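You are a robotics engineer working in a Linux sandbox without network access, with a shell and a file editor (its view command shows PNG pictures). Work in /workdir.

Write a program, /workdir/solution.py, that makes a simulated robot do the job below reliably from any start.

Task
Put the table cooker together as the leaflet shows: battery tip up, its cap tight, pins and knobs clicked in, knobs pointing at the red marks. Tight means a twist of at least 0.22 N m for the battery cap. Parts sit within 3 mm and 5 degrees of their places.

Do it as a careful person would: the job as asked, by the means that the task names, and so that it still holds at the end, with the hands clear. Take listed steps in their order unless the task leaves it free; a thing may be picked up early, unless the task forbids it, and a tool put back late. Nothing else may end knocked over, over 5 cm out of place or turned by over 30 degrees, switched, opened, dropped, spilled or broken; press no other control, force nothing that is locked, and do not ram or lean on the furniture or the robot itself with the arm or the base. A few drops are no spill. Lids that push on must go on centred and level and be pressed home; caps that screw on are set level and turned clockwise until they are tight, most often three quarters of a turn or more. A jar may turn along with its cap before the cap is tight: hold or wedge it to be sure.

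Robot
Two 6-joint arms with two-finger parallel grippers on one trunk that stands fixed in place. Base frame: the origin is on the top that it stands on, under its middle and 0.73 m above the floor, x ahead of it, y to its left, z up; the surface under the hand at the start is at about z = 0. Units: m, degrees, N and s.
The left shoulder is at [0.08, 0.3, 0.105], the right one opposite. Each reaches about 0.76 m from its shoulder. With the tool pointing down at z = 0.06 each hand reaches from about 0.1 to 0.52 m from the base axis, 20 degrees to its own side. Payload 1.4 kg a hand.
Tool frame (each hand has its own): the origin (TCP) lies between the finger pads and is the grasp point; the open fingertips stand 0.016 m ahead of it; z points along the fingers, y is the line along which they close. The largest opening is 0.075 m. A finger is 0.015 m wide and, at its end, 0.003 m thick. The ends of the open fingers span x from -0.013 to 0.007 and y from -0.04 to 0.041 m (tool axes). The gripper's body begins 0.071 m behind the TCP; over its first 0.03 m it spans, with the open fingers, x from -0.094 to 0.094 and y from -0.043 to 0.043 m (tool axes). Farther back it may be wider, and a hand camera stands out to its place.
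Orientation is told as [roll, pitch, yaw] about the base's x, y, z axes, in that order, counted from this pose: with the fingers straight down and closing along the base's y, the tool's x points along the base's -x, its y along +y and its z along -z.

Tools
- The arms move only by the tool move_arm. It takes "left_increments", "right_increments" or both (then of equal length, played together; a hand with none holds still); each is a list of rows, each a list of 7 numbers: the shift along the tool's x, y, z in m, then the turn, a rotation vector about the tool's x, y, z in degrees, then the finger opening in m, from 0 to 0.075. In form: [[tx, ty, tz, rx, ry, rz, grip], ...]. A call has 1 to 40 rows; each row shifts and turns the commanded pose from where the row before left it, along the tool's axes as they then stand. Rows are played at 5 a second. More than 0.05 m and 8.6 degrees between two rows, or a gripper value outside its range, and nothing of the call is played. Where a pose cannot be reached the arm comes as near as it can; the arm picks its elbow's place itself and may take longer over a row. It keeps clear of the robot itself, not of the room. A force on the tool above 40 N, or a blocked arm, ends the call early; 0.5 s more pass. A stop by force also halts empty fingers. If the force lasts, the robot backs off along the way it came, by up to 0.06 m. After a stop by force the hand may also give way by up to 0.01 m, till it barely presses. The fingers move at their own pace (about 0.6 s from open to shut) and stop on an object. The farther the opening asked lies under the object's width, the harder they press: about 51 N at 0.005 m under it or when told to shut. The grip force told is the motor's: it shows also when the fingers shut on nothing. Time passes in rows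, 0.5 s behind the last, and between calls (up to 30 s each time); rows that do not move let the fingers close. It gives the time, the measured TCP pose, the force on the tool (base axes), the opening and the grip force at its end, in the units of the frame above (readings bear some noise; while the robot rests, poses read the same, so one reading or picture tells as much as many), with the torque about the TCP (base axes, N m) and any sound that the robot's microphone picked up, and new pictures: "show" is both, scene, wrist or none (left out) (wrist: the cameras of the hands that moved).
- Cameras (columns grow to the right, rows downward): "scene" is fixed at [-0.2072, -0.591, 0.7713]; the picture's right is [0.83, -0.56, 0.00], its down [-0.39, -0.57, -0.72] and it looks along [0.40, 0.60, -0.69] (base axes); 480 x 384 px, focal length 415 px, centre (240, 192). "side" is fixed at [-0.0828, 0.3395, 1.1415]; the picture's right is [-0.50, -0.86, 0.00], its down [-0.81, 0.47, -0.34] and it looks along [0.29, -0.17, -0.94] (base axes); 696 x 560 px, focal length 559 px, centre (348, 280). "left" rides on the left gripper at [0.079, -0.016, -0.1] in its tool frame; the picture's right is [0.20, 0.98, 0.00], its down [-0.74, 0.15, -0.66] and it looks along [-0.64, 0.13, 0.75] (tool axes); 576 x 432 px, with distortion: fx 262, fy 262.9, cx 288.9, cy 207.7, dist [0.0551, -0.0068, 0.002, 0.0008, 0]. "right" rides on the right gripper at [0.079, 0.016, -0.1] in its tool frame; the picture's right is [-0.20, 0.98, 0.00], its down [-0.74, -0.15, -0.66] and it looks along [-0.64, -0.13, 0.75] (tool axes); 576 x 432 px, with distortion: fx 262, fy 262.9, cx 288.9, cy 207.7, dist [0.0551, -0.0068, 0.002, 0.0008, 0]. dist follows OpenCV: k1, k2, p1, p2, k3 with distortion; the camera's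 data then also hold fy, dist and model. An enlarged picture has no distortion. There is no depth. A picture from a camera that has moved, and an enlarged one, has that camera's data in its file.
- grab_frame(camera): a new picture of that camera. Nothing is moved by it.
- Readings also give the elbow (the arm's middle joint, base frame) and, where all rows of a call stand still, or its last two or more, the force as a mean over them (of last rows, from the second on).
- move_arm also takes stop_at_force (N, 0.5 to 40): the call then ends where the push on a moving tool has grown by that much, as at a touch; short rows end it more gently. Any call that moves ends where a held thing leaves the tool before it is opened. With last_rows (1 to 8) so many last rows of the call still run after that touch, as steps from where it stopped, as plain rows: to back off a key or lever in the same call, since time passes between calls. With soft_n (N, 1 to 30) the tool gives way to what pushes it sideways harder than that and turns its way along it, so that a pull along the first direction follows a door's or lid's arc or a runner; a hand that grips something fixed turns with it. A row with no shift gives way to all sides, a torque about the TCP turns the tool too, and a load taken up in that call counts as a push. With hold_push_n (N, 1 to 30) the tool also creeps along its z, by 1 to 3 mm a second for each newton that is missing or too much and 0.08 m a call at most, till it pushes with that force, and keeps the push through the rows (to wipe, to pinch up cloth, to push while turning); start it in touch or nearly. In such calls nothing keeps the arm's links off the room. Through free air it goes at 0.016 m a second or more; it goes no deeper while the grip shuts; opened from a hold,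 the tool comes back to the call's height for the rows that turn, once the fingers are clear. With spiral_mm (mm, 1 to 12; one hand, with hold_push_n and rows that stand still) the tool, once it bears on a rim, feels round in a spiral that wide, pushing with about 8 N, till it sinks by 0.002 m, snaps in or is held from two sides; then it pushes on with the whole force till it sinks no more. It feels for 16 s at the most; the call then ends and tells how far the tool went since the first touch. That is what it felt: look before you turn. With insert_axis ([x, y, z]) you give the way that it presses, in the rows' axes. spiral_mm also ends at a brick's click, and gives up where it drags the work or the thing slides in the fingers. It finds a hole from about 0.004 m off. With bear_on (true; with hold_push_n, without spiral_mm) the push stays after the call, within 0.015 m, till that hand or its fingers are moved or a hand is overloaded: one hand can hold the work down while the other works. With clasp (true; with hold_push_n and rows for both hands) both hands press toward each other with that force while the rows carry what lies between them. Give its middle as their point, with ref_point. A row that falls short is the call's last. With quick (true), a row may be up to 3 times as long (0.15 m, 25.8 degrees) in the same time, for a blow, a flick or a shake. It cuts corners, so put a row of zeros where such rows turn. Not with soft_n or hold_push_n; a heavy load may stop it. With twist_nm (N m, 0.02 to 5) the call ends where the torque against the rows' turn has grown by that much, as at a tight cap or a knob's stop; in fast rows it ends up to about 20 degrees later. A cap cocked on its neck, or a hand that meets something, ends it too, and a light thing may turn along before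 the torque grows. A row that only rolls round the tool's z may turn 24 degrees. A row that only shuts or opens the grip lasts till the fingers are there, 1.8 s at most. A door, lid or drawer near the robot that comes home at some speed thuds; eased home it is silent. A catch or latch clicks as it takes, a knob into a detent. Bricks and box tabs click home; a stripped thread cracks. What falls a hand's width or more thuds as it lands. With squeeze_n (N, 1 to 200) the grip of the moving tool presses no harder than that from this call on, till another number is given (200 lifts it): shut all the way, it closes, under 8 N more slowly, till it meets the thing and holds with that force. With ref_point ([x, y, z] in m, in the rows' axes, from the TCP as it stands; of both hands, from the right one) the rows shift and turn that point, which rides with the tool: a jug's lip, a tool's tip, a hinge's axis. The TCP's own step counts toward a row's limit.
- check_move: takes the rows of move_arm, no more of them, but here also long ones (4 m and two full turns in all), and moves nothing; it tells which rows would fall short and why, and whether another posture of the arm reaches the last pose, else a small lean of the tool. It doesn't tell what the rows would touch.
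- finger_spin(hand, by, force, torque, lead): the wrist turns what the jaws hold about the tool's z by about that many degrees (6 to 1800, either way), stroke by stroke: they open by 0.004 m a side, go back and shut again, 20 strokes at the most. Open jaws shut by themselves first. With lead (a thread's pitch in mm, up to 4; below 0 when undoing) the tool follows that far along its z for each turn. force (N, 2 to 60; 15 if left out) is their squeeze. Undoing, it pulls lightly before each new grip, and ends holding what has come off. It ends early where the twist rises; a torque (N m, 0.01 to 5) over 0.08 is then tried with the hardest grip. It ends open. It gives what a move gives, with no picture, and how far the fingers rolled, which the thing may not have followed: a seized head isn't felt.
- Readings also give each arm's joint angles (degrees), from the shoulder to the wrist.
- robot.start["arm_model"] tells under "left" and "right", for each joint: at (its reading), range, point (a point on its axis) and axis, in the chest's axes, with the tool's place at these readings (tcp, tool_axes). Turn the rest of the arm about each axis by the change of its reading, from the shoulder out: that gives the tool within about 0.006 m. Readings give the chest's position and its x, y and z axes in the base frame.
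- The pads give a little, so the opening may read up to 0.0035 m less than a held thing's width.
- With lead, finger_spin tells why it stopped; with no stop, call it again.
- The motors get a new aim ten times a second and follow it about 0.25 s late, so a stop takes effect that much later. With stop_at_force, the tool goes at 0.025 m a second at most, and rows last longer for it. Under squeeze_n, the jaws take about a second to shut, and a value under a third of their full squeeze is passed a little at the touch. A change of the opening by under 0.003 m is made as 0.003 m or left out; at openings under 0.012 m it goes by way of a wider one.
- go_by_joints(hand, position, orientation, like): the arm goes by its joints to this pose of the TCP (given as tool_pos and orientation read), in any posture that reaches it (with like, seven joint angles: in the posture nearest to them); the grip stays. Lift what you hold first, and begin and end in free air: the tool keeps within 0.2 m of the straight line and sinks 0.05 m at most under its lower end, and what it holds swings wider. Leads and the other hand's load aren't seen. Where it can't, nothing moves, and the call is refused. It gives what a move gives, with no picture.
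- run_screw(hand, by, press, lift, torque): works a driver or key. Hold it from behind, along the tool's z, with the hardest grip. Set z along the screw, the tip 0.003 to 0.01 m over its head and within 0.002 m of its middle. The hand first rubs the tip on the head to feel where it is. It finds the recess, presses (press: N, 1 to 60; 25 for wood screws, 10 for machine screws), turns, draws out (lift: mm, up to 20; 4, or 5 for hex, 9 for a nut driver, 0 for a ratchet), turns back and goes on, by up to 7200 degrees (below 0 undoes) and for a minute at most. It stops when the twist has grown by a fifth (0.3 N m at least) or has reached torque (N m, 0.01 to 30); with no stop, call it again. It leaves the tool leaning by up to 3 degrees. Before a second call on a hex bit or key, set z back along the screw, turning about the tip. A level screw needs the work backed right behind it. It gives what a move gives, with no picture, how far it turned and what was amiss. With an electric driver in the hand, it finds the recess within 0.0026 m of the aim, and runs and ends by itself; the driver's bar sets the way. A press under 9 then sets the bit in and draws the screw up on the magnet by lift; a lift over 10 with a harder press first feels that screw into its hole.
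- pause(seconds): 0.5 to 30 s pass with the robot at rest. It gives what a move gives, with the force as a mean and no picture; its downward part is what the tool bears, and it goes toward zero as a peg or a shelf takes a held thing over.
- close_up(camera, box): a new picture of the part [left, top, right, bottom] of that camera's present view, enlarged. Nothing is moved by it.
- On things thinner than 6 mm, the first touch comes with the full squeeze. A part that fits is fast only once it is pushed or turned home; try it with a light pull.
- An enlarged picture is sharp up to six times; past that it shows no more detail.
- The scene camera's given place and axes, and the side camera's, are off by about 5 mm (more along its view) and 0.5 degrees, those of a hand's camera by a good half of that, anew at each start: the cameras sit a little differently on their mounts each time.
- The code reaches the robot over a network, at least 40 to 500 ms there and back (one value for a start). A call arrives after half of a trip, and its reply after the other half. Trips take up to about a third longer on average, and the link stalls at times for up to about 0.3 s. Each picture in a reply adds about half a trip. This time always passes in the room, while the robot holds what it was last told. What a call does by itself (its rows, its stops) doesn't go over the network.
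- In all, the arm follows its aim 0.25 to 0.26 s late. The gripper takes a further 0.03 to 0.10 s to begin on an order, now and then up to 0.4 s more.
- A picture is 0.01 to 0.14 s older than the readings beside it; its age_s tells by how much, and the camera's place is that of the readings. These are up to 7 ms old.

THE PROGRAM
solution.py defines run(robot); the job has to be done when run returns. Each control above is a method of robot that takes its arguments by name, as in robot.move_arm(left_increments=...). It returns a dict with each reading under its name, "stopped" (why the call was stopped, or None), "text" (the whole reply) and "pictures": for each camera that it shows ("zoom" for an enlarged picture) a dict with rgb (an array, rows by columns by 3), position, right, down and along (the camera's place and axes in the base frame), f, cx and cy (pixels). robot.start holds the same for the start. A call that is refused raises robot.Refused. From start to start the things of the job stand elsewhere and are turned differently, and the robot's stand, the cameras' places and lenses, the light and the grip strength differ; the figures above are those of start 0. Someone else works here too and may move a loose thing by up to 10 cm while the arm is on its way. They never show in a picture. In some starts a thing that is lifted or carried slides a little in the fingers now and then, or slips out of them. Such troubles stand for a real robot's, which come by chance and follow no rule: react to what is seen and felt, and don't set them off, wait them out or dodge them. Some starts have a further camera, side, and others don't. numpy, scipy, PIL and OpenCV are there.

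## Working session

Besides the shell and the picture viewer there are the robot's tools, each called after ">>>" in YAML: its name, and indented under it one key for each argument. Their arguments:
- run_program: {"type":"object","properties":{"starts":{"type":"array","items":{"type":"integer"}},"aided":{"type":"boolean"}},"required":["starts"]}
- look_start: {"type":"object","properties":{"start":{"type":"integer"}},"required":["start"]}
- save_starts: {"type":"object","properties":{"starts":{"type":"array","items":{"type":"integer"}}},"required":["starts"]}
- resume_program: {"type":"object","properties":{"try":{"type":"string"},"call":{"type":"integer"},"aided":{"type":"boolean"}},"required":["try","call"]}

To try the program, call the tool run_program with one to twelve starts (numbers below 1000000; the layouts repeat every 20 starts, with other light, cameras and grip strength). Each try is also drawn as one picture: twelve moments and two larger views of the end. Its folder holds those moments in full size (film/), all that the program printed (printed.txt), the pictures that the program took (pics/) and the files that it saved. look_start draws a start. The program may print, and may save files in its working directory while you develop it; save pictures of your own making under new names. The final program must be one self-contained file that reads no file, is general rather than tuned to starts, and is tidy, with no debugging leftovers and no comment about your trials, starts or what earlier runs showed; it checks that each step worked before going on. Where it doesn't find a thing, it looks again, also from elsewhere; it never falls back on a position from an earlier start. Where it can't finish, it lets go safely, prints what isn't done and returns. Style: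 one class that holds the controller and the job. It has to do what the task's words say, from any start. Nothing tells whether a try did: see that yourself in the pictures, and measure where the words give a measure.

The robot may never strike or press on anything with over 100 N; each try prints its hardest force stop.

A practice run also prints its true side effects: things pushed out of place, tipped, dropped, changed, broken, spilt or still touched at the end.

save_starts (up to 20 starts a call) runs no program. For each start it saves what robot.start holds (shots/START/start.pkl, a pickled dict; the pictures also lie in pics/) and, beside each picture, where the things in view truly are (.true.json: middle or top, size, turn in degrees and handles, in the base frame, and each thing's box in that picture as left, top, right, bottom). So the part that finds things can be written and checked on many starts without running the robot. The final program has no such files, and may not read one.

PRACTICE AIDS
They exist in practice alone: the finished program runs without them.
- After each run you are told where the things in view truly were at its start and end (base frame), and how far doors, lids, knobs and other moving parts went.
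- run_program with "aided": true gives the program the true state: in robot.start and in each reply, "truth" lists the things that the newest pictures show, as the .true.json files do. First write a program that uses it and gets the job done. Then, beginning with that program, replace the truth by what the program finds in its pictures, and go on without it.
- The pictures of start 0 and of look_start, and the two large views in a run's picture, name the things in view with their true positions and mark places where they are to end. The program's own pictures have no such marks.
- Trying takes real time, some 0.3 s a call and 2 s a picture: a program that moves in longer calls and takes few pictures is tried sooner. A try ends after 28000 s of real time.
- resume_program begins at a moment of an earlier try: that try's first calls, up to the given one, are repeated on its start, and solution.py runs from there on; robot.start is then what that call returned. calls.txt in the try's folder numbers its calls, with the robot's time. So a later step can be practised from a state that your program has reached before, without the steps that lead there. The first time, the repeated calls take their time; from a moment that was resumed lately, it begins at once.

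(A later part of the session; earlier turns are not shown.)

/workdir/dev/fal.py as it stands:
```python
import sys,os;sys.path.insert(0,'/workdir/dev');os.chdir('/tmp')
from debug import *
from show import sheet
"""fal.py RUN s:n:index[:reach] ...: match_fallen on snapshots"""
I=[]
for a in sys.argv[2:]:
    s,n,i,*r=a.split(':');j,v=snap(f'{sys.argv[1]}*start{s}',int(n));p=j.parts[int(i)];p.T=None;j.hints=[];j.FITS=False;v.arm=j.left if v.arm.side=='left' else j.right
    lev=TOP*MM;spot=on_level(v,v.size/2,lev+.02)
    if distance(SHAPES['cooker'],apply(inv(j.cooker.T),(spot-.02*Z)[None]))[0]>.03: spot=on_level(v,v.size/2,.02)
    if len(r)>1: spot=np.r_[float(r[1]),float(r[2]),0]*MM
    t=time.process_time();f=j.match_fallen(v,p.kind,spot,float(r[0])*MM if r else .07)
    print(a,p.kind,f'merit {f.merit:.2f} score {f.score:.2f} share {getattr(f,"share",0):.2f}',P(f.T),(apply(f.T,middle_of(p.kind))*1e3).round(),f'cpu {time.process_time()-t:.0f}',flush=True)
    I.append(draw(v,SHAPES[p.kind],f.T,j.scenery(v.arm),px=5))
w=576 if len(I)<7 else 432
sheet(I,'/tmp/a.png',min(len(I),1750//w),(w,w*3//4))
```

```bash
cd /workdir/dev; cat src/9b_handle.py
```

```text
    # ------------------------------------------------------------ measuring at close range

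    def zoom(self, arm, kind, T, margin):
        """An enlarged view of a thing and its surroundings."""
        around = margin * np.vstack([np.eye(3), -np.eye(3)])
        return self.picture(arm, (apply(T, SKINS[kind][:, :3])[:, None] + around).reshape(-1, 3))

    def sight_part(self, arm, part, T, reach):
        """Where a loose part that should be near T is; None if it is not there."""
        doubt = None
        if part.kind == 'pot rest' and T[2, 2] > .99:
            # A standing rest shows only its edge, so its distance is taken from what it stands in.
            T, doubt = self.sight_seat(arm, part.T, part.kind), spread(.4, 2)
        elif part.kind not in PINS and abs(T[2, 1 if part.kind == 'pot rest' else 2]) < .9999:
            borne = abs(on_table(part.kind, T) - T).max() < 4 * MM
            doubt = spread((6, 6, 2 if borne else 6), 5, inv(T) @ pose(p=apply(T, middle_of(part.kind))))
        view = self.zoom(arm, part.kind, T, reach)
        found = self.match(view, part.kind, look_alikes(part.kind, T), reach, self.scenery(arm, [part]), doubt)
        if found.score <= RECOGNISED:
            return None
        return right_way_up(view, part.kind, found.T) if toppled(part.kind, T) else found.T

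    def sight_load(self, arm):
        """Measure how the part sits in the fingers, where it may have swung or slid."""
        kind, pads = arm.part.kind, shift(z=.012)
        view = self.zoom(arm, kind, self.tool(arm) @ arm.hold, .014)
        tool, hand = self.tool(arm), self.scenery(arm, [arm.part])[-1:]
        doubt = (spread(.5, (3, 6, 1.5), inv(arm.anchor) @ pads)
                 + spread((0, 0, 1.2), 0, pose((tool @ arm.anchor)[:3, :3].T)))
        found = self.match(view, kind, [tool @ arm.anchor], .008, hand, doubt)
        if found.score < .75:
            drop, roll, pitch = np.array(list(product(range(0, 19, 3), (-8, 0, 8), range(-24, 25, 8)))).T
            slips = raised(tool, -drop * MM) @ pads @ turn(0, roll * DEG) @ turn(1, pitch * DEG) @ inv(pads)
            again = self.match(view, kind, slips @ arm.anchor, .003, hand, doubt)
            found = again if again.merit > found.merit + .045 else found
        if found.score < RECOGNISED:
            raise RuntimeError(f'the {kind} is not in the hand as it should be')
        if apart(kind, tool @ arm.anchor, found.T, 2 * MM, 4 * DEG):
            arm.anchor = inv(tool) @ found.T
            found = fit(view, SHAPES[kind], found.T, found.T, doubt, hand, (2, 1.5, 1.3))
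        arm.hold = inv(tool) @ found.T

    def sight_seat(self, arm, seat, kind):
        """Where a seat is, as this camera sees the cooker or the rack and what is already on it."""
        def together(things):
            return [s for thing in things for s in moved(SHAPES[thing.kind], inv(base.T) @ thing.T)]

        if kind == 'pot rest' and seat[2, 3] < .03:
            base = self.rack
            built = hosts = [base] + [part for part in self.things() if part.kind == kind and part.T[2, 2] > .99
                                      and norm((part.T - base.T)[:3, 3]) < 2 * RACK_PITCH]
        else:
            # Pan, guard, rests and cap have play, so the last word goes to what holds the part.
            base = self.cooker
            built = [base] + [part for part in self.parts if part.done]
            hosts = [thing for thing in built
                     if (thing.kind == 'wind guard' if kind == 'pot rest' else thing.kind not in LOOSE + ('cap',))]
        view = self.zoom(arm, kind, seat, max(.075 - np.ptp(SKINS[kind][:, 0]) / 2, .015))
        solids, scenery, frame = together(built), self.scenery(arm, built), inv(base.T) @ seat
        starts = [T for _, T in slide(view, solids, base.T, .07 * view.f[0], scenery, count=2)] + [base.T, *base.seen]
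        rough = max((fit(view, solids, T, base.T, spread((5, 5, 2), (.35, .35, 1), frame), scenery, (7, 5, 3, 2, 1.3))
                     for T in starts), key=lambda f: f.score, default=None)
        if not rough or rough.score < .35:
            raise RuntimeError(f'the seat of the {kind} is not to be seen')
        base.seen = [rough.T]
        scenery.append((together(without(built, hosts)), rough.T))
        doubt, widths = spread((1, 1, .4), (.15, .15, .7), frame), (4, 3, 2, 1.3, 1)
        if kind == 'pot rest' and base is self.cooker:
            doubt, widths = spread((2, 2, .4), (.15, .15, 2), frame), (9, 6, *widths)
        return fit(view, together(hosts), rough.T, rough.T, doubt, scenery, widths).T @ frame

    # ------------------------------------------------------------ picking up

    def hover(self, move, tools):
        """Bring the open fingers over the first of some tool poses, all of which must be in reach."""
        arm, arm.grip = move.arm, move.grasp.opening
        if not self.travel(arm, inverse(arm.root, raised(tools[0], move.source.rise))[0], 4, tools):
            raise RuntimeError(f'the {arm.side} arm cannot get to the {move.source.part.name}')

    def approach(self, move):
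        """Bring the open fingers round a part; gives its pose as seen from there, or None if things have moved."""
        arm, part, rise = move.arm, move.source.part, move.source.rise
        tool = inv(part.T) @ move.take @ move.grasp.T
        self.hover(move, [part.T @ tool])
        seen = self.sight_part(arm, part, part.T, .022)
        if self.has_moved(part, part.T, seen) or self.hemmed_in(move, laid_down(part.kind, seen), tool):
            return None
        for height, tolerance, limit in ((.65 * rise, 2 * MM, 8 * MM), (2 * MM, 2.5 * MM, 5 * MM)):
            if norm(self.settle(arm, raised(seen @ tool, height), tolerance, 2)[:3]) > limit:
                raise RuntimeError(f'the fingers do not get round the {part.name}')
        earlier, seen = seen, self.sight_part(arm, part, seen, .008)
        if self.has_moved(part, earlier, seen):
            self.withdraw(arm, rise)
            return None
        self.settle(arm, seen @ tool, .8 * MM, 3)
        return seen

    def hemmed_in(self, move, seen, tool):
        """Measure the loose parts beside the fingers' way from the same place; tells whether they block it."""
        def gap(other):
            return (distance(SHAPES[other.kind], apply(inv(other.T), balls[:, :3])) - balls[:, 3]).min()

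        arm, part = move.arm, move.source.part
        balls = np.vstack(place_balls(raised(seen @ tool, np.linspace(0, move.source.rise, 9)), hand_balls(arm.grip)))
        near = [other for other in self.things([part]) if other.kind in LOOKS and not other.done and gap(other) < .012]
        for other in near:
            found = self.sight_part(arm, other, other.T, .018)
            other.T = other.T if found is None else laid_down(other.kind, found)
        blocked = any(gap(other) < -self.daring - MM for other in near)
        part.T = seen if blocked else part.T
        return blocked

    def has_moved(self, part, expected, seen):
        """Whether a part is gone from where it was expected, which is then noted."""
        if seen is not None and not apart(part.kind, expected, seen, .014, 8 * DEG):
            return False
        part.last, part.T, part.done = expected, None if seen is None else laid_down(part.kind, seen), False
        return True

    def close_on(self, arm, grasp):
        """Shut the fingers, and make sure that they have met the part."""
        self.set_grip(arm, 0)
        if not -4 * MM < self.opening(arm) - grasp.width < 2 * MM:
            raise RuntimeError('the fingers have missed the part')

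    def pick(self, move):
        """Take a part as planned; tells whether it was there."""
        arm, part, grasp = move.arm, move.source.part, move.grasp
        seen = self.approach(move)
        if seen is None:
            return False
        hold = inv(self.tool(arm)) @ seen @ inv(part.T) @ move.take
        self.close_on(arm, grasp)
        arm.part, arm.grasp = part, grasp
        arm.hold = arm.anchor = shift(y=-(hold @ grasp.T)[1, 3]) @ hold
        self.withdraw(arm, move.source.rise)
        self.sight_load(arm)
        return True

    def withdraw(self, arm, rise):
        """Draw the open fingers off a part, or lift it straight up; one that holds fast is left where it is."""
        tool, heights, part = self.tool(arm), np.linspace(rise, 0, 12), arm.part
        tools = shift(z=heights) @ tool if part else raised(tool, heights)
        goal = tools[np.argmax(self.postures(arm, tools)[1] > -2 * DEG)]
        with suppress(RuntimeError):
            self.ease(arm, goal, speed=.04, rows=3)
        if part and norm((goal - self.tool(arm))[:3, 3]) > (.035 if part.kind in BIG else .015):
            self.let_go(arm)
            part.T = self.tool(arm) @ arm.hold
            part.done = part.kind in PINS + KNOBS and sits_right(part.kind, self.seat_of(part), part.T)
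            self.withdraw(arm, rise)
            raise RuntimeError(f'the {part.name} is caught')

    # ------------------------------------------------------------ putting down and putting in

    def put(self, move):
        """Bring the held part to its planned place and let go of it there; tells whether it stays as it should."""
        arm, part = move.arm, move.arm.part
        move = self.carry(move)
        if move.target.role == 'stage':
            self.set_down(arm, move.put)
        else:
            self.insert(arm, move.put)
        snaps = part.kind in PINS + KNOBS
        part.T, part.done = move.put, snaps and move.final
        self.let_go(arm)
        if finger_room(part.kind, part.T, (part.T @ inv(arm.hold))[None], arm.grip)[0] < -2 * MM:
            self.ease(arm, self.tool(arm) @ shift(z=-.02), speed=.04, rows=3)
        self.withdraw(arm, move.target.rise)
        if part.kind in ROUND_GRIPS and part.T[2, 2] < .99:
            part.last, part.T = part.T, None
        sits = move.target.role == 'stage' or snaps or self.check_seat(arm, part)
        part.done = sits and move.final
        return sits

    def carry(self, move):
        """Bring the held part over its place, planning anew if it has slid or the way is barred; gives the move."""
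        def has_slid():
            return apart(kind, inv(move.grasp.T), arm.hold, 5 * MM, 6 * DEG)

        def barely_held():
            return move.final and kind in PINS and bite(arm.hold) < 2 * MM

        arm, kind, arrived = move.arm, move.arm.part.kind, True
        for _ in range(5):
            if has_slid() or barely_held() or not arrived:
                move = self.plan_held(arm, move.final and not barely_held())
            tool = move.put @ inv(arm.hold)
            above = shift(z=move.target.rise) @ tool
            arrived = self.travel(arm, inverse(arm.root, above)[0], 4, [tool])
            if arrived:
                if norm((self.tool(arm) - above)[:3, 3]) > .022:
                    raise RuntimeError(f'the {kind} has caught on something')
                self.sight_load(arm)
                if not (has_slid() or barely_held()):
                    return move
        raise RuntimeError(f'the {kind} cannot be brought to its place')

    def height(self, arm, place):
        """How far the held part is above a place."""
        return (self.tool(arm) @ arm.hold - place)[2, 3]

    def lower(self, arm, place, height, **options):
        """Aim the held part at a height above a place; tells how high it stays."""
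        self.ease(arm, shift(z=height) @ place @ inv(arm.hold), **options)
        return self.height(arm, place)

    def set_down(self, arm, place):
        """Lower the held part until the table bears it."""
        self.settle(arm, shift(z=.012) @ place @ inv(arm.hold), 1.5 * MM, 2)
        for height in np.arange(6, -20, -4) * MM:
            if self.lower(arm, place, height, rows=5) > height + 2.5 * MM:
                return

    def relax(self, arm):
        """Take the strain off the hand."""
        self.move(arm, interpolate(arm.aim, arm.reading + arm.sag, .01, 3 * DEG))

    def let_go(self, arm):
        self.relax(arm)
        self.set_grip(arm, arm.grasp.release)
        arm.part = None

    def insert(self, arm, seat):
        """Line the held part up over its seat and ease it home."""
        kind = arm.part.kind
        engage, home, push = FITS[kind] * np.array([MM, MM, 1])
        home = max(home, arm.grasp.drop + 2.5 * MM)
        seen, self.snapped = self.sight_seat(arm, seat, kind), False
        self.settle(arm, shift(z=clear_height(kind) + .016) @ seen @ inv(arm.hold), 3 * MM, 2)
        for attempt in range(3):
            self.settle(arm, shift(z=engage + 6 * MM) @ seen @ inv(arm.hold), 1.5 * MM, 2)
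            self.sight_load(arm)
            seen = self.sight_seat(arm, seat, kind)
            self.settle(arm, shift(z=engage + 3 * MM) @ seen @ inv(arm.hold), .6 * MM)
            height = self.feed(arm, seen, engage, min(home, engage / 2))
            if -5.5 * MM < height < home and (not push or self.press(arm, push + 5 * attempt)) or push and self.snapped:
                return
            if abs(height - engage) < 6 * MM and kind not in PINS:
                self.touch_up(arm, engage - height)
            self.lower(arm, seen, engage + 6 * MM, speed=.03, rows=1)
            self.realign(arm)
        raise RuntimeError(f'the {kind} does not go in')

    def touch_up(self, arm, rise):
        """Slide the held part's estimate along the line of sight to the height that was felt."""
        ray = (arm.hold - arm.mount)[:3, 3]
        arm.hold = arm.anchor = pose(p=ray * rise / (self.tool(arm)[2, :3] @ ray)) @ arm.hold

    def feed(self, arm, seat, engage, sunk):
        """Ease the held part down step by step, coaxing it where it is held up too high; tells how high it stays."""
        kind, floor = arm.part.kind, arm.grasp.drop or -9 * MM
        aim = height = engage + MM
        coaxings = 0 if kind == 'cap' else 3
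        for _ in range(16):
            gliding = 6.5 * MM < height < engage - 4 * MM
            aim = max(max(height - .01, 3 * MM) if gliding else min(aim, height) - 3.5 * MM, floor)
            height = self.lower(arm, seat, aim, speed=.015, rows=7)
            if height > aim + (MM if kind in PINS else 3 * MM):
                way_in = self.coax(arm, seat, height) if coaxings and height > sunk else None
                if way_in is None or kind in PINS:
                    break
                seat, aim, coaxings = way_in, self.height(arm, seat), coaxings - 1
            if aim <= floor:
                break
        return self.height(arm, seat)

    def coax(self, arm, seat, height):
        """Bear lightly on a part that is held up, then try it round about; gives the place where it sinks, or None."""
        borne = self.lower(arm, seat, height, rows=7, force=4)
        if borne < height - 1.7 * MM:
            return seat
        x, y = (self.tool(arm) @ arm.mount - seat)[:2, 3]
        for place in pose(p=apply(turn(2, np.arctan2(y, x)), PROBES)) @ seat:
            self.lower(arm, place, height + 2 * MM, rows=5)
            if self.lower(arm, place, height - 2.5 * MM, rows=7) < height - 1.5 * MM:
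                return place
            # A pin's socket is sprung, and gives way only under some force.
            if arm.part.kind in PINS and self.lower(arm, place, height, rows=7, force=4) < borne - MM:
                return place
        return None

    def press(self, arm, push):
        """Push the held part straight down, harder and harder; tells whether it has snapped in."""
        for force in np.arange(8, min(push, 33) + 1, 5):
            aim = arm.reading + arm.sag + self.lead(arm, force)
            if self.snapped or not self.play(arm, np.vstack([interpolate(arm.aim, aim, .008, 2.5 * DEG)[1:], aim])):
                break
        self.relax(arm)
        return self.snapped

    def sight_seated(self, arm, part):
        """Where a part that was put in is, as seen against its seat; None if it is not there."""
        seat = self.sight_seat(arm, part.T, part.kind)
        view, drift = self.zoom(arm, part.kind, seat, .012), seat @ inv(part.T)
        scenery = [(S, drift @ T) for S, T in self.scenery(arm, [part])[:-1]] + self.scenery(arm)[-1:]
        doubt = spread((.4, .4, 2) if part.kind == 'pot rest' else 2, 3)
        found = self.match(view, part.kind, [seat], .008, scenery, doubt)
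        # One picture tells distance poorly, so a small error along the line of sight does not count.
        expected, seen = [apply(T, middle_of(part.kind)) - view.T[:3, 3] for T in (seat, found.T)]
        back = expected / norm(expected) * np.clip(norm(expected) - norm(seen), -.008, .004)
        return inv(drift) @ pose(p=back) @ found.T if found.score > RECOGNISED else None

    def check_seat(self, arm, part):
        """Whether a part that was put in sits right, if need be by a look from elsewhere; if not, note where it is."""
        found = None
        for again in (False, True):
            with suppress(RuntimeError):
                camera = again and self.look_at(apply(part.T, SKINS[part.kind][:, :3]), [part])
                found = self.sight_seated(camera or arm, part)
            if found is not None and sits_right(part.kind, part.T, found):
                part.T = upright(found, part.T[2, 3]) if part.kind in LOOSE else part.T
                return True
        part.last, part.T = part.T, found
        return False

    # ------------------------------------------------------------ screwing the cap down

    def tighten(self, move):
        """Screw the cap down; one that jams early or never takes is left loose, to be set on anew."""
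        arm, cap, rise = move.arm, move.source.part, move.source.rise
        self.hover(move, cap.T @ move.arc[[0, -1]])
        move.neck = self.sight_seat(arm, cap.T, cap.kind)
        self.settle(arm, raised(move.neck @ move.arc[0], .65 * rise), 2 * MM, 2)
        self.ease(arm, move.neck @ move.arc[0], speed=.04, rows=3)
        resisted = self.screw(move, move.arc, CAP_TWIST, CAP_TURNS)
        self.cap_tight = cap.done = resisted and self.cap_turns > .75
        if resisted and not self.cap_tight:
            self.screw(move, move.arc[::-1], 2 * CAP_TWIST, -.25)
        self.cap_turns = 0
        self.withdraw(arm, rise)

    def screw(self, move, arc, twist, goal):
        """Turn the cap about its neck, stroke by stroke, up to a count of turns; tells whether it held out before."""
        arm, cap, resisted = move.arm, move.source.part, 0
        while resisted < 2 and self.cap_turns / goal < 1:
            self.regrip(move, arc)
            start = self.tool(arm)
            if not self.sweep(arm, move.neck @ arc, 2, twist_nm=twist) and 'torque' not in str(self.reply['stopped']):
                raise RuntimeError('the hand was held up in turning the cap')
            turned = -yaw_of(self.tool(arm) @ inv(start))
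            resisted = resisted + 1 if self.reply['stopped'] and abs(turned) < 12 * DEG else 0
            self.cap_turns += turned / (2 * np.pi)
            cap.T = pose(cap.T[:3, :3], self.seat_of(cap)[:3, 3] - Z * CAP_PITCH * np.clip(self.cap_turns, 0, 2))
            self.relax(arm)
            self.set_grip(arm, move.grasp.opening)
        return resisted == 2

    def regrip(self, move, arc):
        """Take the open fingers back to the start of a stroke and shut them on the cap, centred on its neck."""
        arm, cap = move.arm, move.source.part
        place = norm(offset(self.tool(arm), move.neck @ arc)[:, 3:], axis=1).argmin()
        if place > 3:
            self.sweep(arm, move.neck @ arc[place::-3])
        for _ in range(3):
            self.settle(arm, move.neck @ arc[0], MM, 2)
            earlier, move.neck = move.neck, self.sight_seat(arm, cap.T, cap.kind)
            if norm((move.neck - earlier)[:2, 3]) < MM:
                break
        self.close_on(arm, move.grasp)

    # ------------------------------------------------------------ the job

    def recover(self):
        """After a mishap: note what was lost, get clear, put down what is still held, and draw back."""
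        for arm in self.arms:
            if arm.part and self.opening(arm) < max(arm.grasp.width - 4 * MM, .8 * MM):
                arm.part.last, arm.part.T, arm.part = self.tool(arm) @ arm.hold, None, None
            if not self.parked(arm):
                with suppress(RuntimeError):
                    self.relax(arm)
                    if not arm.part and not arm.grip:
                        self.set_grip(arm, min(self.opening(arm) + .012, OPEN))
                    self.withdraw(arm, .03)
            if arm.part:
                self.put(self.plan_held(arm, False))
            self.park(arm)

    def advance(self, part):
        """Take a part one move nearer to its seat, or screw it down there."""
        if part.T is None:
            self.find_again(part)
            seat = self.seat_of(part)
            if part.kind not in PINS + KNOBS and not apart(part.kind, seat, part.T, MM, DEG):
                part.done = self.check_seat(self.left if self.parked(self.right) else self.right, part)
                return
        move = self.plan_turning(part) if part.done else self.plan(part)
        if not move:
            part.last, part.T = part.T, None
            raise RuntimeError(f'the hands cannot get at the {part.name}')
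        twin = move.source.part
        if twin.kind == part.kind:
            twin.T, part.T, move.source.part = part.T, twin.T, part
        T, went_well = move.take, False
        try:
            if part.done:
                self.tighten(move)
                went_well = True
            elif self.pick(move):
                T = move.put
                went_well = self.put(move)
        finally:
            if not went_well:
                self.setbacks[twin.kind].append(T @ move.grasp.T)

    def finished(self, part):
        return part.done and (part.kind != 'cap' or self.cap_tight)

    def fit_part(self, part):
        """Get one part to its seat, trying again where something goes amiss."""
        trouble = 'it does not sit right'
        if part.kind == 'pot rest':
            self.choose_seat(part)
        for _ in range(16):
            try:
                if any(arm.part for arm in self.arms):
                    self.recover()
                self.advance(part)
            except RuntimeError as mishap:
                trouble = mishap
                with suppress(RuntimeError):
                    self.recover()
            if self.finished(part):
                return
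        raise RuntimeError(f'the {part.name} could not be fitted: {trouble}')

    def clear_hands(self):
        """Put down what is still held and draw both hands away."""
        for arm in self.arms:
            if arm.part:
                with suppress(RuntimeError):
                    self.recover()
            with suppress(RuntimeError):
                self.park(arm)

    def run(self):
        try:
            self.prepare()
            self.survey()
            for part in self.parts:
                self.fit_part(part)
        except (RuntimeError, LookupError) as trouble:
            print(f'Stopped: {trouble}.')
        self.clear_hands()
        left_over = [part.name for part in self.parts if not self.finished(part)]
        print('Not done: ' + ', '.join(left_over) + '.' if left_over else 'The cooker is put together.')


def run(robot):
    CookerJob(robot).run()
```

```bash
cd /workdir/dev; timeout 110 python fal.py 026 163:315:14:40 163:358:14:30 163:377:14:30 163:574:14:30
```

```text
Traceback (most recent call last):
  File "/workdir/dev/fal.py", line 7, in <module>
    s,n,i,*r=a.split(':');j,v=snap(f'{sys.argv[1]}*start{s}',int(n));p=j.parts[int(i)];p.T=None;j.hints=[];j.FITS=False;v.arm=j.left if v.arm.side=='left' else j.right
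                              ~~~~^^^^^^^^^^^^^^^^^^^^^^^^^^^^^^^^^^
  File "/workdir/dev/debug.py", line 93, in snap
    st,v=pickle.load(open(glob.glob(f'/workdir/runs/{run}')[0]+f'/snap/{n:04d}.pkl','rb'));j=cls(None,st);fatten(v);j.picture=lambda arm,points=None:v;return j,v
                     ~~~~^^^^^^^^^^^^^^^^^^^^^^^^^^^^^^^^^^^^^^^^^^^^^^^^^^^^^^^^^^^^^^^^
FileNotFoundError: [Errno 2] No such file or directory: '/workdir/runs/026_start163/snap/0315.pkl'
```

```bash
cd /workdir/dev; cat src/9a_plan.py
```

```text
    # ------------------------------------------------------------ planning

    def site(self, part, T, role, grasps=None):
        """A place where a part is picked up ('source'), put down ('stage') or put in ('seat')."""
        low = apply(T, SKINS[part.kind][:, :3])[:, 2].min()
        rise = clear_height(part.kind) + .025 - 2.5 * self.daring if role == 'seat' or low > 2 * MM else .04
        poses, grasps = symmetries(part.kind, T), grasps or GRASPS[part.kind]
        if role == 'stage' and len(poses) > 4:
            poses = poses[::2]
        tools = np.array([shift(z=grasp.drop * (role == 'seat')) @ poses @ grasp.T for grasp in grasps])
        costs, usable = np.full((2, *tools.shape[:2]), np.inf), tools[..., 2, 2] < -.4
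        for arm, cost in zip(self.arms, costs):
            U = tools[usable]
            there, *above = self.postures(arm, np.array([U, shift(z=rise) @ U, raised(U, rise)]))[1]
            room = np.minimum(there + self.daring / (3 * MM) * DEG, np.min(above, 0) + self.daring / (2 * MM) * DEG)
            sight = (U @ arm.mount)[:, :3, 3] - apply(T, middle_of(part.kind))
            steepness = np.arcsin(sight[:, 2] / norm(sight, axis=1))
            cost[usable] = (np.where(room < 2.5 * DEG, np.inf, np.maximum(1.6 - room / (10 * DEG), 0) ** 2)
                            + np.maximum(2 - steepness / (22 * DEG), 0) ** 2 * (2 if role == 'seat' else .5)
                            + 4 * (1 + U[:, 2, 2]) ** 2)
        costs += np.array([grasp.cost for grasp in grasps])[:, None] / 2
        costs += lean_cost(part.kind, T) if role == 'stage' and part.kind in ROUND_GRIPS else 0
        blame = sum(np.exp(-(((tools - tool) / [.65, .65, .65, .04]) ** 2).sum((2, 3)))
                    for tool in self.setbacks[part.kind])
        costs += np.where(blame > 3.5, np.inf, 4 * blame)
        return Record(part=part, T=T, role=role, rise=rise, poses=poses, grasps=grasps, tools=tools, costs=costs,
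                      checked=np.zeros(costs.shape, bool))

    def check_site(self, site, a, g, every=False):
        """Add the cost of near misses to the best unchecked ways for one arm and grasp; tells if any was due."""
        arm, costs, checked, push = self.arms[a], site.costs[a, g], site.checked[a, g], FITS[site.part.kind][2]
        if checked[costs.argmin()] and not every or costs[~checked].min(initial=np.inf) == np.inf:
            return False
        due = [k for k in np.argsort(costs) if not checked[k] and costs[k] < np.inf][:6]
        tools = raised(site.tools[g, due][:, None], np.array([0, .3, .65, 1]) * site.rise)
        opening = site.grasps[g].opening if site.role == 'source' else site.grasps[g].release
        costs[due] += self.crowding(arm, tools, opening, site.part)
        if site.role == 'source':
            room = finger_room(site.part.kind, site.T, tools[:, 0], opening)
            costs[due] += np.where(room > 0, np.maximum(3 - 2 * room / MM, 0), np.inf)
        if site.role != 'seat':
            costs[due] += self.blindness(arm, tools[:, 0], site.part)
        elif push:
            costs[due] += self.strain(arm, tools[:, 0], push + 3)
        checked[due] = True
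        return True

    def blindness(self, arm, tools, part):
        """For tool poses, a cost for other things between the camera and the finger tips."""
        line = apply(tools, np.linspace(.008 * Z, arm.mount[:3, 3], 30)[2:18])
        gap = self.room_at(line.reshape(-1, 3), [part]).reshape(len(tools), -1).min(1)
        return 1.5 * np.clip(1 - gap / (4 * MM), 0, 2.5) ** 2

    def strain(self, arm, tools, push):
        """For tool poses, a cost for how far the aim of a push lies past the joints' ends or inside the arm."""
        q = inverse(arm.root, tools)[0]
        aims = q - arm.zero + push * push_lead(arm.root, q, np.zeros(3))
        beyond = np.maximum(aims - JOINT_MAX, JOINT_MIN - aims).max(1)
        inside_arm = -own_gap(aims)
        return np.maximum(beyond / (3 * DEG), 0) ** 2 + np.maximum(inside_arm / (5 * MM), 0) ** 2

    def crowding(self, arm, tools, opening, part):
        """For rows of tool poses, a cost for how near hand and arm come to anything but the part."""
        other, fingers = self.other(arm), 2 * len(FINGER_BALLS)
        reading, other.reading = other.reading, other.park - other.zero
        gap, height = self.gaps(arm, inverse(arm.root, tools.reshape(-1, 4, 4))[0], opening, skip=[part])
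        other.reading = reading
        tips, rest, low, high = [values.reshape(len(tools), -1).min(1) for values in (
            gap[:, :fingers], gap[:, fingers:], height[:, :fingers], height[:, fingers:])]
        rest = np.minimum(rest, high)
        cost = (np.maximum(1 - tips / .008, 0) ** 2 * 2 + np.maximum(1 - rest / .025, 0) ** 2 * 3
                + np.maximum(.5 - low / MM, 0) ** 2)
        return np.where(np.minimum.reduce([tips, rest - 2 * MM, low + 1.5 * MM]) > -self.daring, cost, np.inf)

    def seat_of(self, part):
        """Where a part belongs; the pot rests go with the wind guard, which has some play."""
        seat = self.cooker.T @ part.seat
        if part.kind == 'pot rest' and self.guard.done:
            return min(self.guard.T @ GUARD_SLOTS, key=lambda slot: norm(slot - seat))
        return seat

    def stages(self, part, grasps=None):
        """Free places to put a part down on its way; for a pot rest, slots of the rack and the guard."""
        if part.kind != 'pot rest':
            return self.spots(part, grasps)
        slots = [*(self.rack.T @ RACK_SLOTS), *(self.guard.T @ GUARD_SLOTS if self.guard.done else ())]
        return [self.site(part, T @ R, 'seat', grasps) for T in slots
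                for R in HALF_TURNS if all(norm((T - thing.T)[:3, 3]) > .015 for thing in self.things())]

    def spots(self, part, grasps=None, leaning=False):
        """Free places to lay a part down, or to let it go at a lean."""
        spots = grid((.06, .56), (-.38, .7), .02, 5 * MM).reshape(-1, 3)
        poses = leaning_poses(part.kind) if leaning else lying_poses(part.kind)
        radius = max(apply(poses[0], SKINS[part.kind][:, :3])[:, :2].max(), .035 if leaning else .02)
        robot = np.vstack([POLE, *(np.r_[arm.root[:2, 3], 0, .17] for arm in self.arms)])
        room = np.minimum(self.room_at(spots, [part]), ball_gap(np.c_[spots, 0 * spots[:, 0]], robot)) - radius
        poses = poses[abs(poses[:, 2, 2]) < .1] if part.kind in PINS else poses
        places = [shift(x, y) @ poses[self.random.integers(len(poses))]
                  for x, y, _ in self.random.choice(spots[room > .018], 600 if leaning else 300)]
        if part.kind in PINS:
            places += [self.cooker.T @ shift(x * MM, y * MM, TOP * MM) @ T for x, y in LEDGES for T in poses]
        return [self.site(part, T, 'stage', grasps) for T in places]

    def best_move(self, source, target, limit=np.inf):
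        """The cheapest arm and grasp for a move between two sites, checked as far as needed."""
        while True:
            costs = source.costs.min(2) + target.costs.min(2)
            a, g = np.unravel_index(costs.argmin(), costs.shape)
            if costs[a, g] >= limit:
                return None
            if not (self.check_site(source, a, g) or self.check_site(target, a, g)):
                take, put = [site.poses[site.costs[a, g].argmin()] for site in (source, target)]
                return Record(cost=costs[a, g], arm=self.arms[a], grasp=source.grasps[g], source=source,
                              target=target, take=take, put=put, final=False)

    def relay(self, source, stages, seat=None, limit=np.inf):
        """A good move to one of the stages, counting the move from there on to the seat if one is given."""
        ends = [source, seat] if seat else [source]
        for site in ends:
            for a, g in np.ndindex(site.costs.shape[:2]):
                while self.check_site(site, a, g):
                    pass
        hopes = [sum((end.costs.min(2) + stage.costs.min(2)).min() for end in ends) for stage in stages]
        best = None
        for k in np.argsort(hopes):
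            if hopes[k] + len(ends) >= limit:
                break
            onward = self.best_move(stages[k], seat, limit) if seat else Record(cost=0)
            move = onward and self.best_move(source, stages[k], limit - onward.cost)
            if move:
                best, limit = move, move.cost + onward.cost
        return best

    def plan(self, part):
        """The next move toward a part's seat; only if there is no other, one that may graze something."""
        for self.daring in np.array([0, 2.5, 5]) * MM:
            move = self.next_move(part)
            if move:
                return move
        return None

    def next_move(self, part):
        """A move of a part, or of its twin that is hardest to reach: to its seat, or to where that is easier."""
        if toppled(part.kind, part.T):
            return self.set_upright(part)
        place = self.seat_of(part)
        twins = [twin for twin in self.parts if twin.kind == part.kind and not twin.done and twin.T is not None]
        twins.sort(key=lambda twin: (norm((twin.T - place)[:2, 3]) > .025, twin.T[2, 2] > .99,
                                     -norm((twin.T - self.left.root)[:2, 3])))
        sources = filter(self.can_use, (self.site(twin, twin.T, 'source') for twin in twins))
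        source = next(sources, None)
        if source is None:
            return self.clear_way(twins[0])
        seat = self.site(source.part, place, 'seat')
        direct = self.best_move(source, seat)
        if direct:
            direct.final = True
            if direct.cost < DETOUR + 2:
                return direct
        if part.kind == 'pot rest':
            moves = filter(None, (self.shuffle(site, place) for site in [source, *sources]))
            return (source.T[2, 2] < .99 and (direct or self.stand_up(source))
                    or min(moves, key=lambda move: move.cost, default=None))
        stages = self.stages(source.part)
        return (self.relay(source, stages, seat, direct.cost - DETOUR if direct else np.inf) or direct
                or self.can_use(seat) and self.relay(source, stages))

    def shuffle(self, source, place):
        """The first of the moves that take a pot rest from slot to slot into a seat, with the cost of them all."""
        ends = [self.site(source.part, place, 'seat'), source, *self.stages(source.part)]
        starts = [self.site(source.part, end.T, 'source') for end in ends]
        moves = [[self.best_move(start, end) for start in starts] for end in ends]
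        costs = np.array([[move.cost + DETOUR if move else 0 for move in row] for row in moves])
        totals, onward = dijkstra(costs, indices=0, return_predecessors=True)
        if onward[1] < 0:
            return None
        return Record(**{**vars(moves[onward[1]][1]), 'cost': totals[1] - DETOUR, 'final': onward[1] == 0})

    def stand_up(self, source):
        """A move that stands a fallen pot rest in a slot, or lays it where that can be done."""
        slots, spots = self.stages(source.part), self.spots(source.part)
        detours = filter(None, (self.relay(source, spots, slot) for slot in slots))
        return self.relay(source, slots) or next(detours, None)

    def set_upright(self, part):
        """A move that puts a toppled round part back on its foot, or lays it where that can be done."""
        source = self.site(part, part.T, 'source', righting_grasps(part.kind))
        spots = self.spots(part, source.grasps, leaning=True)
        lying = [spot for spot in spots if spot.T[2, 2] < .1]
        standing = merged(without(spots, lying))
        return self.best_move(source, standing) or self.relay(source, lying, standing) or self.relay(source, lying)

    def choose_seat(self, part):
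        """Give a pot rest the free seat that is hardest to fill, while the other slots can still help."""
        def hardship(rest):
            return getattr(self.plan(rest), 'cost', np.inf) + 4 * self.daring / MM

        rests = [rest for rest in self.parts if rest.kind == part.kind and not rest.done]
        if len(rests) > 1 and all(rest.T is not None for rest in rests):
            hardest = max(rests, key=hardship)
            part.seat, hardest.seat = hardest.seat, part.seat

    def can_use(self, site):
        return self.best_move(site, site) is not None

    def clear_way(self, part):
        """A move that takes away a loose part which keeps the hand from another one."""
        loose = [other for other in without(self.things(), [part, self.cooker, self.rack]) if not other.done]
        for other in sorted(loose, key=lambda other: norm((other.T - part.T)[:2, 3]))[:4]:
            T, other.T = other.T, None
            helps, other.T = self.can_use(self.site(part, part.T, 'source')), T
            stages = [stage for stage in self.stages(other) if norm((stage.T - part.T)[:2, 3]) > .18] if helps else []
            move = stages and self.relay(self.site(other, T, 'source'), stages)
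            if move:
                return move
        return None

    def plan_held(self, arm, to_seat):
        """A move for the part in the hand as it really sits there: to its seat, or else to any free place."""
        part, grasps = arm.part, [Record(**{**vars(arm.grasp), 'T': inv(arm.hold)})]
        costs = np.array([[[0 if holder is arm else np.inf]] for holder in self.arms])
        hand = Record(part=part, grasps=grasps, poses=[None], costs=costs, checked=costs >= 0)
        move = to_seat and self.best_move(hand, self.site(part, self.seat_of(part), 'seat', grasps))
        if move:
            move.final = True
        move = (move or self.relay(hand, self.stages(part, grasps))
                or self.relay(hand, self.spots(part, grasps, leaning=part.kind in ROUND_GRIPS)))
        if not move:
            raise RuntimeError(f'there is no place to put the {part.name} down')
        return move

    def plan_turning(self, cap):
        """A move that takes the cap on its neck, with the tool poses in its frame for a long clockwise stroke."""
        site, options, self.daring = self.site(cap, cap.T, 'source'), [], 0
        for a, g in np.ndindex(site.costs.shape[:2]):
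            while self.check_site(site, a, g, every=True):
                pass
            for steps in range(1, 16):
                costs = site.costs[a, g][np.arange(36)[:, None] - np.arange(steps + 1)].max(1) + 40 / steps
                options.append((costs.min(), a, g, costs.argmin(), steps))
        cost, a, g, first, steps = min(options)
        if cost == np.inf:
            raise RuntimeError('the hands have no room to turn the cap')
        arc = turn(2, (first - np.linspace(0, steps, 4 * steps + 1)) * 10 * DEG) @ site.grasps[g].T
        return Record(arm=self.arms[a], grasp=site.grasps[g], source=site, take=site.poses[first], arc=arc)
```

```bash
cd /workdir/dev; ls ../runs/026_start163/snap | tr '\n' ' ' | cut -c1-1500; echo; cat raw.py; cat debug.py | sed -n 60,110p
```

```text
0181.pkl 0185.pkl 0189.pkl 0193.pkl 0196.pkl 0200.pkl 0213.pkl 0219.pkl 0220.pkl 0223.pkl 0229.pkl 0241.pkl 0245.pkl 0248.pkl 0254.pkl 0258.pkl 0270.pkl 0274.pkl 0278.pkl 0282.pkl 0288.pkl 0292.pkl 0293.pkl 0297.pkl 0298.pkl 0309.pkl 0310.pkl 0316.pkl 0319.pkl 0323.pkl 0336.pkl 0340.pkl 0346.pkl 0350.pkl 0354.pkl 0361.pkl 0365.pkl 0369.pkl 0373.pkl 0374.pkl 0378.pkl 0382.pkl 0386.pkl 0387.pkl 0390.pkl 0391.pkl 0399.pkl 0400.pkl 0409.pkl 0410.pkl 0422.pkl 0436.pkl 0439.pkl 0443.pkl 0447.pkl 0448.pkl 0452.pkl 0453.pkl 0461.pkl 0462.pkl 0471.pkl 0472.pkl 0484.pkl 0498.pkl 0501.pkl 0507.pkl 0511.pkl 0512.pkl 0516.pkl 0517.pkl 0526.pkl 0527.pkl 0536.pkl 0537.pkl 0554.pkl 0558.pkl 0562.pkl 0566.pkl 0570.pkl 0574.pkl 0578.pkl 0583.pkl 0588.pkl 0592.pkl 0593.pkl 0597.pkl 0598.pkl 

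import sys,glob;sys.path.insert(0,'/workdir/dev')
from debug import *
from show import sheet
"""raw.py RUN s:n ...: raw snapshots"""
I=[]
for a in sys.argv[2:]:
    s,n=a.split(':');f=min(glob.glob(f'/workdir/runs/{sys.argv[1]}*start{s}/snap/*.pkl'),key=lambda f:abs(int(f[-8:-4])+.1-int(n)))
    I.append(gam(pickle.load(open(f,'rb'))[1].rgb,.55))
w=576 if len(I)<7 else 432
sheet(I,'/tmp/a.png',min(len(I),1750//w),(w,w*3//4))
            except Exception as e: s.depth-=1;s.log(f'! {name}: {e!r}');raise
            s.depth-=1;t=time.process_time()-t
            if r is not None or t>3: s.log(f'< {name} {short(r)} cpu {t:.1f}')
            return r
        return g
    def log(s,*a): print(f'{s.n:4d} '+' '*s.depth+' '.join(map(str,a)),file=s.f,flush=True)
    def call(s,control,**k):
        r=super().call(control,**k);s.n+=1
        t=r.get('text','')
        if r.get('stopped'): s.log('STOPPED',r['stopped'])
        if control in('finger_spin',) or 'sound' in t.lower() or 'heard' in t.lower(): s.log('TEXT',{a:b for a,b in r.items() if not a.startswith(('left_','right_','chest','pictures','text','truth'))})
        return r
    def picture(s,arm,points=None):
        v=super().picture(arm,points);v.n=s.n;s.flush();s.shown=(v,{})
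        if s.clutter is not None:
            os.makedirs('snap',exist_ok=True);st={k:x for k,x in s.__dict__.items() if k not in('robot','f','shown','depth','t0','examined','chart','wide_views') and not callable(x)};st['reply']={k:x for k,x in s.reply.items() if k!='pictures'};st['wide_views']=[]
            pickle.dump((st,slim(Record(**vars(v)))),open(f'snap/{s.n:04d}.pkl','wb'))
        return v
    def checkpoint(s,name):
        keep=[(v,None,v.labels,v.blurred) for v in s.wide_views]
        for v in s.wide_views: slim(v)
        st={k:v for k,v in s.__dict__.items() if k not in('robot','f','shown','depth','t0','examined') and not callable(v)};st['reply']={k:v for k,v in s.reply.items() if k!='pictures'}
        pickle.dump(st,open(f'ck_{name}.pkl','wb'));s.log('CHECKPOINT',name,f'real {time.time()-s.t0:.0f} cpu {time.process_time():.0f} clock {s.reply["clock"]} rss {__import__("resource").getrusage(0).ru_maxrss//1024} at {time.strftime("%H:%M:%S")}')
        for v,a,b,c in keep: v.tones,v.labels,v.blurred=a,b,c
def load(path,cls=Debug,robot=None): return cls(robot,pickle.load(open(path,'rb')))
def chart_image(j,f=2):
    w=j.chart[...,0]+1e-9;im=np.stack([j.chart[...,1]/w*255,j.chart[...,1]/w*255,255*(w>1e-6)],-1);C=CELLS.reshape(-1,3)+.004*Z
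    for S,T,c in [(j.room.screens,j.room.T,(255,0,0))]+[(SHAPES[t.kind],t.T,(0,200,0)) for t in j.things()]:
        m=(distance(S,apply(inv(T),C))<.003).reshape(w.shape);im[m]=.4*im[m]+.6*np.array(c)
    if j.clutter is not None: im[j.clutter<0]=(255,0,255)
    return cv2.resize(im[::-1,::-1].astype(np.uint8),None,fx=f,fy=f,interpolation=0)
def snap(run,n,cls=Debug):
    import glob
    st,v=pickle.load(open(glob.glob(f'/workdir/runs/{run}')[0]+f'/snap/{n:04d}.pkl','rb'));j=cls(None,st);fatten(v);j.picture=lambda arm,points=None:v;return j,v
```

```bash
cd /workdir/dev; python raw.py 026 163:316 163:319 163:361 163:378 163:574 163:310; grep -nE "PLAN|match fallen|match_fallen|! advance|CHECKPOINT|STOPPED|find_again|drop" ../runs/026_start163/log.txt | cut -c1-220 | head -40
```

```text
15: 175 CHECKPOINT survey real 602 cpu 62 clock 357.3 rss 358 at 16:39:17
39: 175   PLAN battery  right final=True c1.6 t20 [464.2 -326.0 0.0 yaw 10.0 tilt 0.0] -> [360.1 37.3 13.5 yaw 43.9 tilt 0.0] cpu 0
49: 185    match fallen battery v185 merit 0.58 score 0.78 [402.4 -340.4 -0.5 yaw 7.9 tilt 0.9] cpu 6
54: 189    match fallen battery v189 merit 0.60 score 0.79 [403.4 -339.0 0.6 yaw 7.6 tilt 0.5] cpu 6
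60: 189   PLAN battery  right final=True c1.6 t20 [403.4 -339.0 0.0 yaw -82.4 tilt 0.0] -> [360.1 37.3 13.5 yaw 43.9 tilt 0.0] cpu 0
79: 203    PLAN dropped it [427.3 -38.2 115.5 yaw 9.9 tilt 6.8]
81: 204   ! put: RuntimeError('dropped on purpose')
82: 204  ! advance: RuntimeError('dropped on purpose')
89: 213    match fallen battery v213 merit 0.77 score 0.90 [473.1 -104.9 17.8 yaw -45.1 tilt 89.8] cpu 5
95: 213   PLAN battery  right final=False c22.3 t114 [473.1 -104.9 16.5 yaw 133.6 tilt 89.8] -> [101.6 58.4 16.5 yaw 135.0 tilt 90.0] cpu 17
104: 220     PLAN hemmed 1 False
117: 232    STOPPED stopped in row 6 (right hand): the held thing left the tool; the commanded pose is now the measured one
119: 232  ! advance: RuntimeError('the right arm was held up: stopped in row 6 (right hand): the held thing left the tool; the commanded pose is now the measured one')
126: 241    match fallen battery v241 merit 0.77 score 0.91 [399.1 -19.5 15.7 yaw -53.6 tilt 90.2] cpu 4
132: 241   PLAN battery  left final=False c11.2 t66 [399.1 -19.5 16.7 yaw -54.1 tilt 90.2] -> [460.0 107.5 4.0 yaw -90.0 tilt 14.2] cpu 3
164: 270    match fallen battery v270 merit 0.66 score 0.84 [464.0 110.1 -0.8 yaw 1.5 tilt 0.4] cpu 7
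169: 274    match fallen battery v274 merit 0.68 score 0.85 [466.4 111.0 -0.9 yaw 25.8 tilt 0.2] cpu 6
175: 274   PLAN battery  left final=True c1.6 t20 [466.4 111.0 0.0 yaw -84.2 tilt 0.0] -> [360.1 37.3 13.5 yaw -76.1 tilt 0.0] cpu 0
222: 310 CHECKPOINT 13 real 1235 cpu 124 clock 692.5 rss 358 at 16:49:49
225: 310   PLAN cap  right final=True c0.5 t-10 [413.6 -250.4 0.0 yaw 80.0 tilt 0.0] -> [360.1 37.3 64.0 yaw 163.9 tilt 0.0] cpu 0
243: 326    PLAN dropped it [364.4 32.0 99.8 yaw 162.6 tilt 1.4]
245: 327   ! put: RuntimeError('dropped on purpose')
246: 327  ! advance: RuntimeError('dropped on purpose')
254: 336    match fallen cap v336 merit 0.54 score 0.71 [384.0 -53.3 -0.3 yaw -5.4 tilt 2.4] cpu 5
260: 340    match fallen cap v340 merit 0.55 score 0.68 [375.4 -37.3 13.6 yaw 24.1 tilt 85.5] cpu 5
266: 340   PLAN cap  right final=False c4.9 t-54 [375.4 -37.3 23.0 yaw 75.9 tilt 85.5] -> [439.3 -357.4 6.8 yaw 105.0 tilt 17.2] cpu 9
277: 350    match fallen cap v350 merit 0.54 score 0.65 [381.3 -51.3 -0.3 yaw -1.1 tilt 4.2] cpu 4
282: 354    match fallen cap v354 merit 0.58 score 0.71 [383.6 -51.6 -1.4 yaw -2.2 tilt 0.4] cpu 5
288: 354   PLAN cap  left final=True c0.4 t-10 [383.6 -51.6 0.0 yaw -152.2 tilt 0.0] -> [360.1 37.3 64.0 yaw 73.9 tilt 0.0] cpu 0
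299: 365    match fallen cap v365 merit 0.60 score 0.73 [383.2 -51.8 2.1 yaw 0.4 tilt 0.7] cpu 4
304: 369    match fallen cap v369 merit 0.57 score 0.74 [383.8 -51.8 2.6 yaw -0.1 tilt 1.1] cpu 5
310: 369   PLAN cap  left final=True c0.4 t10 [383.8 -51.8 0.0 yaw -60.1 tilt 0.0] -> [360.1 37.3 64.0 yaw -16.1 tilt 0.0] cpu 0
319: 374     PLAN hemmed 1 False
375: 416  ! advance: RuntimeError('the cap does not go in')
377: 418   PLAN held final=False c0.1 [280.0 420.0 0.0 yaw 0.0 tilt 0.0]
390: 432   PLAN cap  left final=True c0.2 t10 [280.0 420.0 0.0 yaw 40.0 tilt 0.0] -> [360.1 37.3 64.0 yaw -86.1 tilt 0.0] cpu 0
451: 478  ! advance: RuntimeError('the cap does not go in')
453: 480   PLAN held final=False c0.1 [440.0 480.0 0.0 yaw 0.0 tilt 0.0]
466: 494   PLAN cap  left final=True c0.4 t0 [440.0 480.0 0.0 yaw -20.0 tilt 0.0] -> [360.1 37.3 64.0 yaw 73.9 tilt 0.0] cpu 0
527: 543  ! advance: RuntimeError('the cap does not go in')
```

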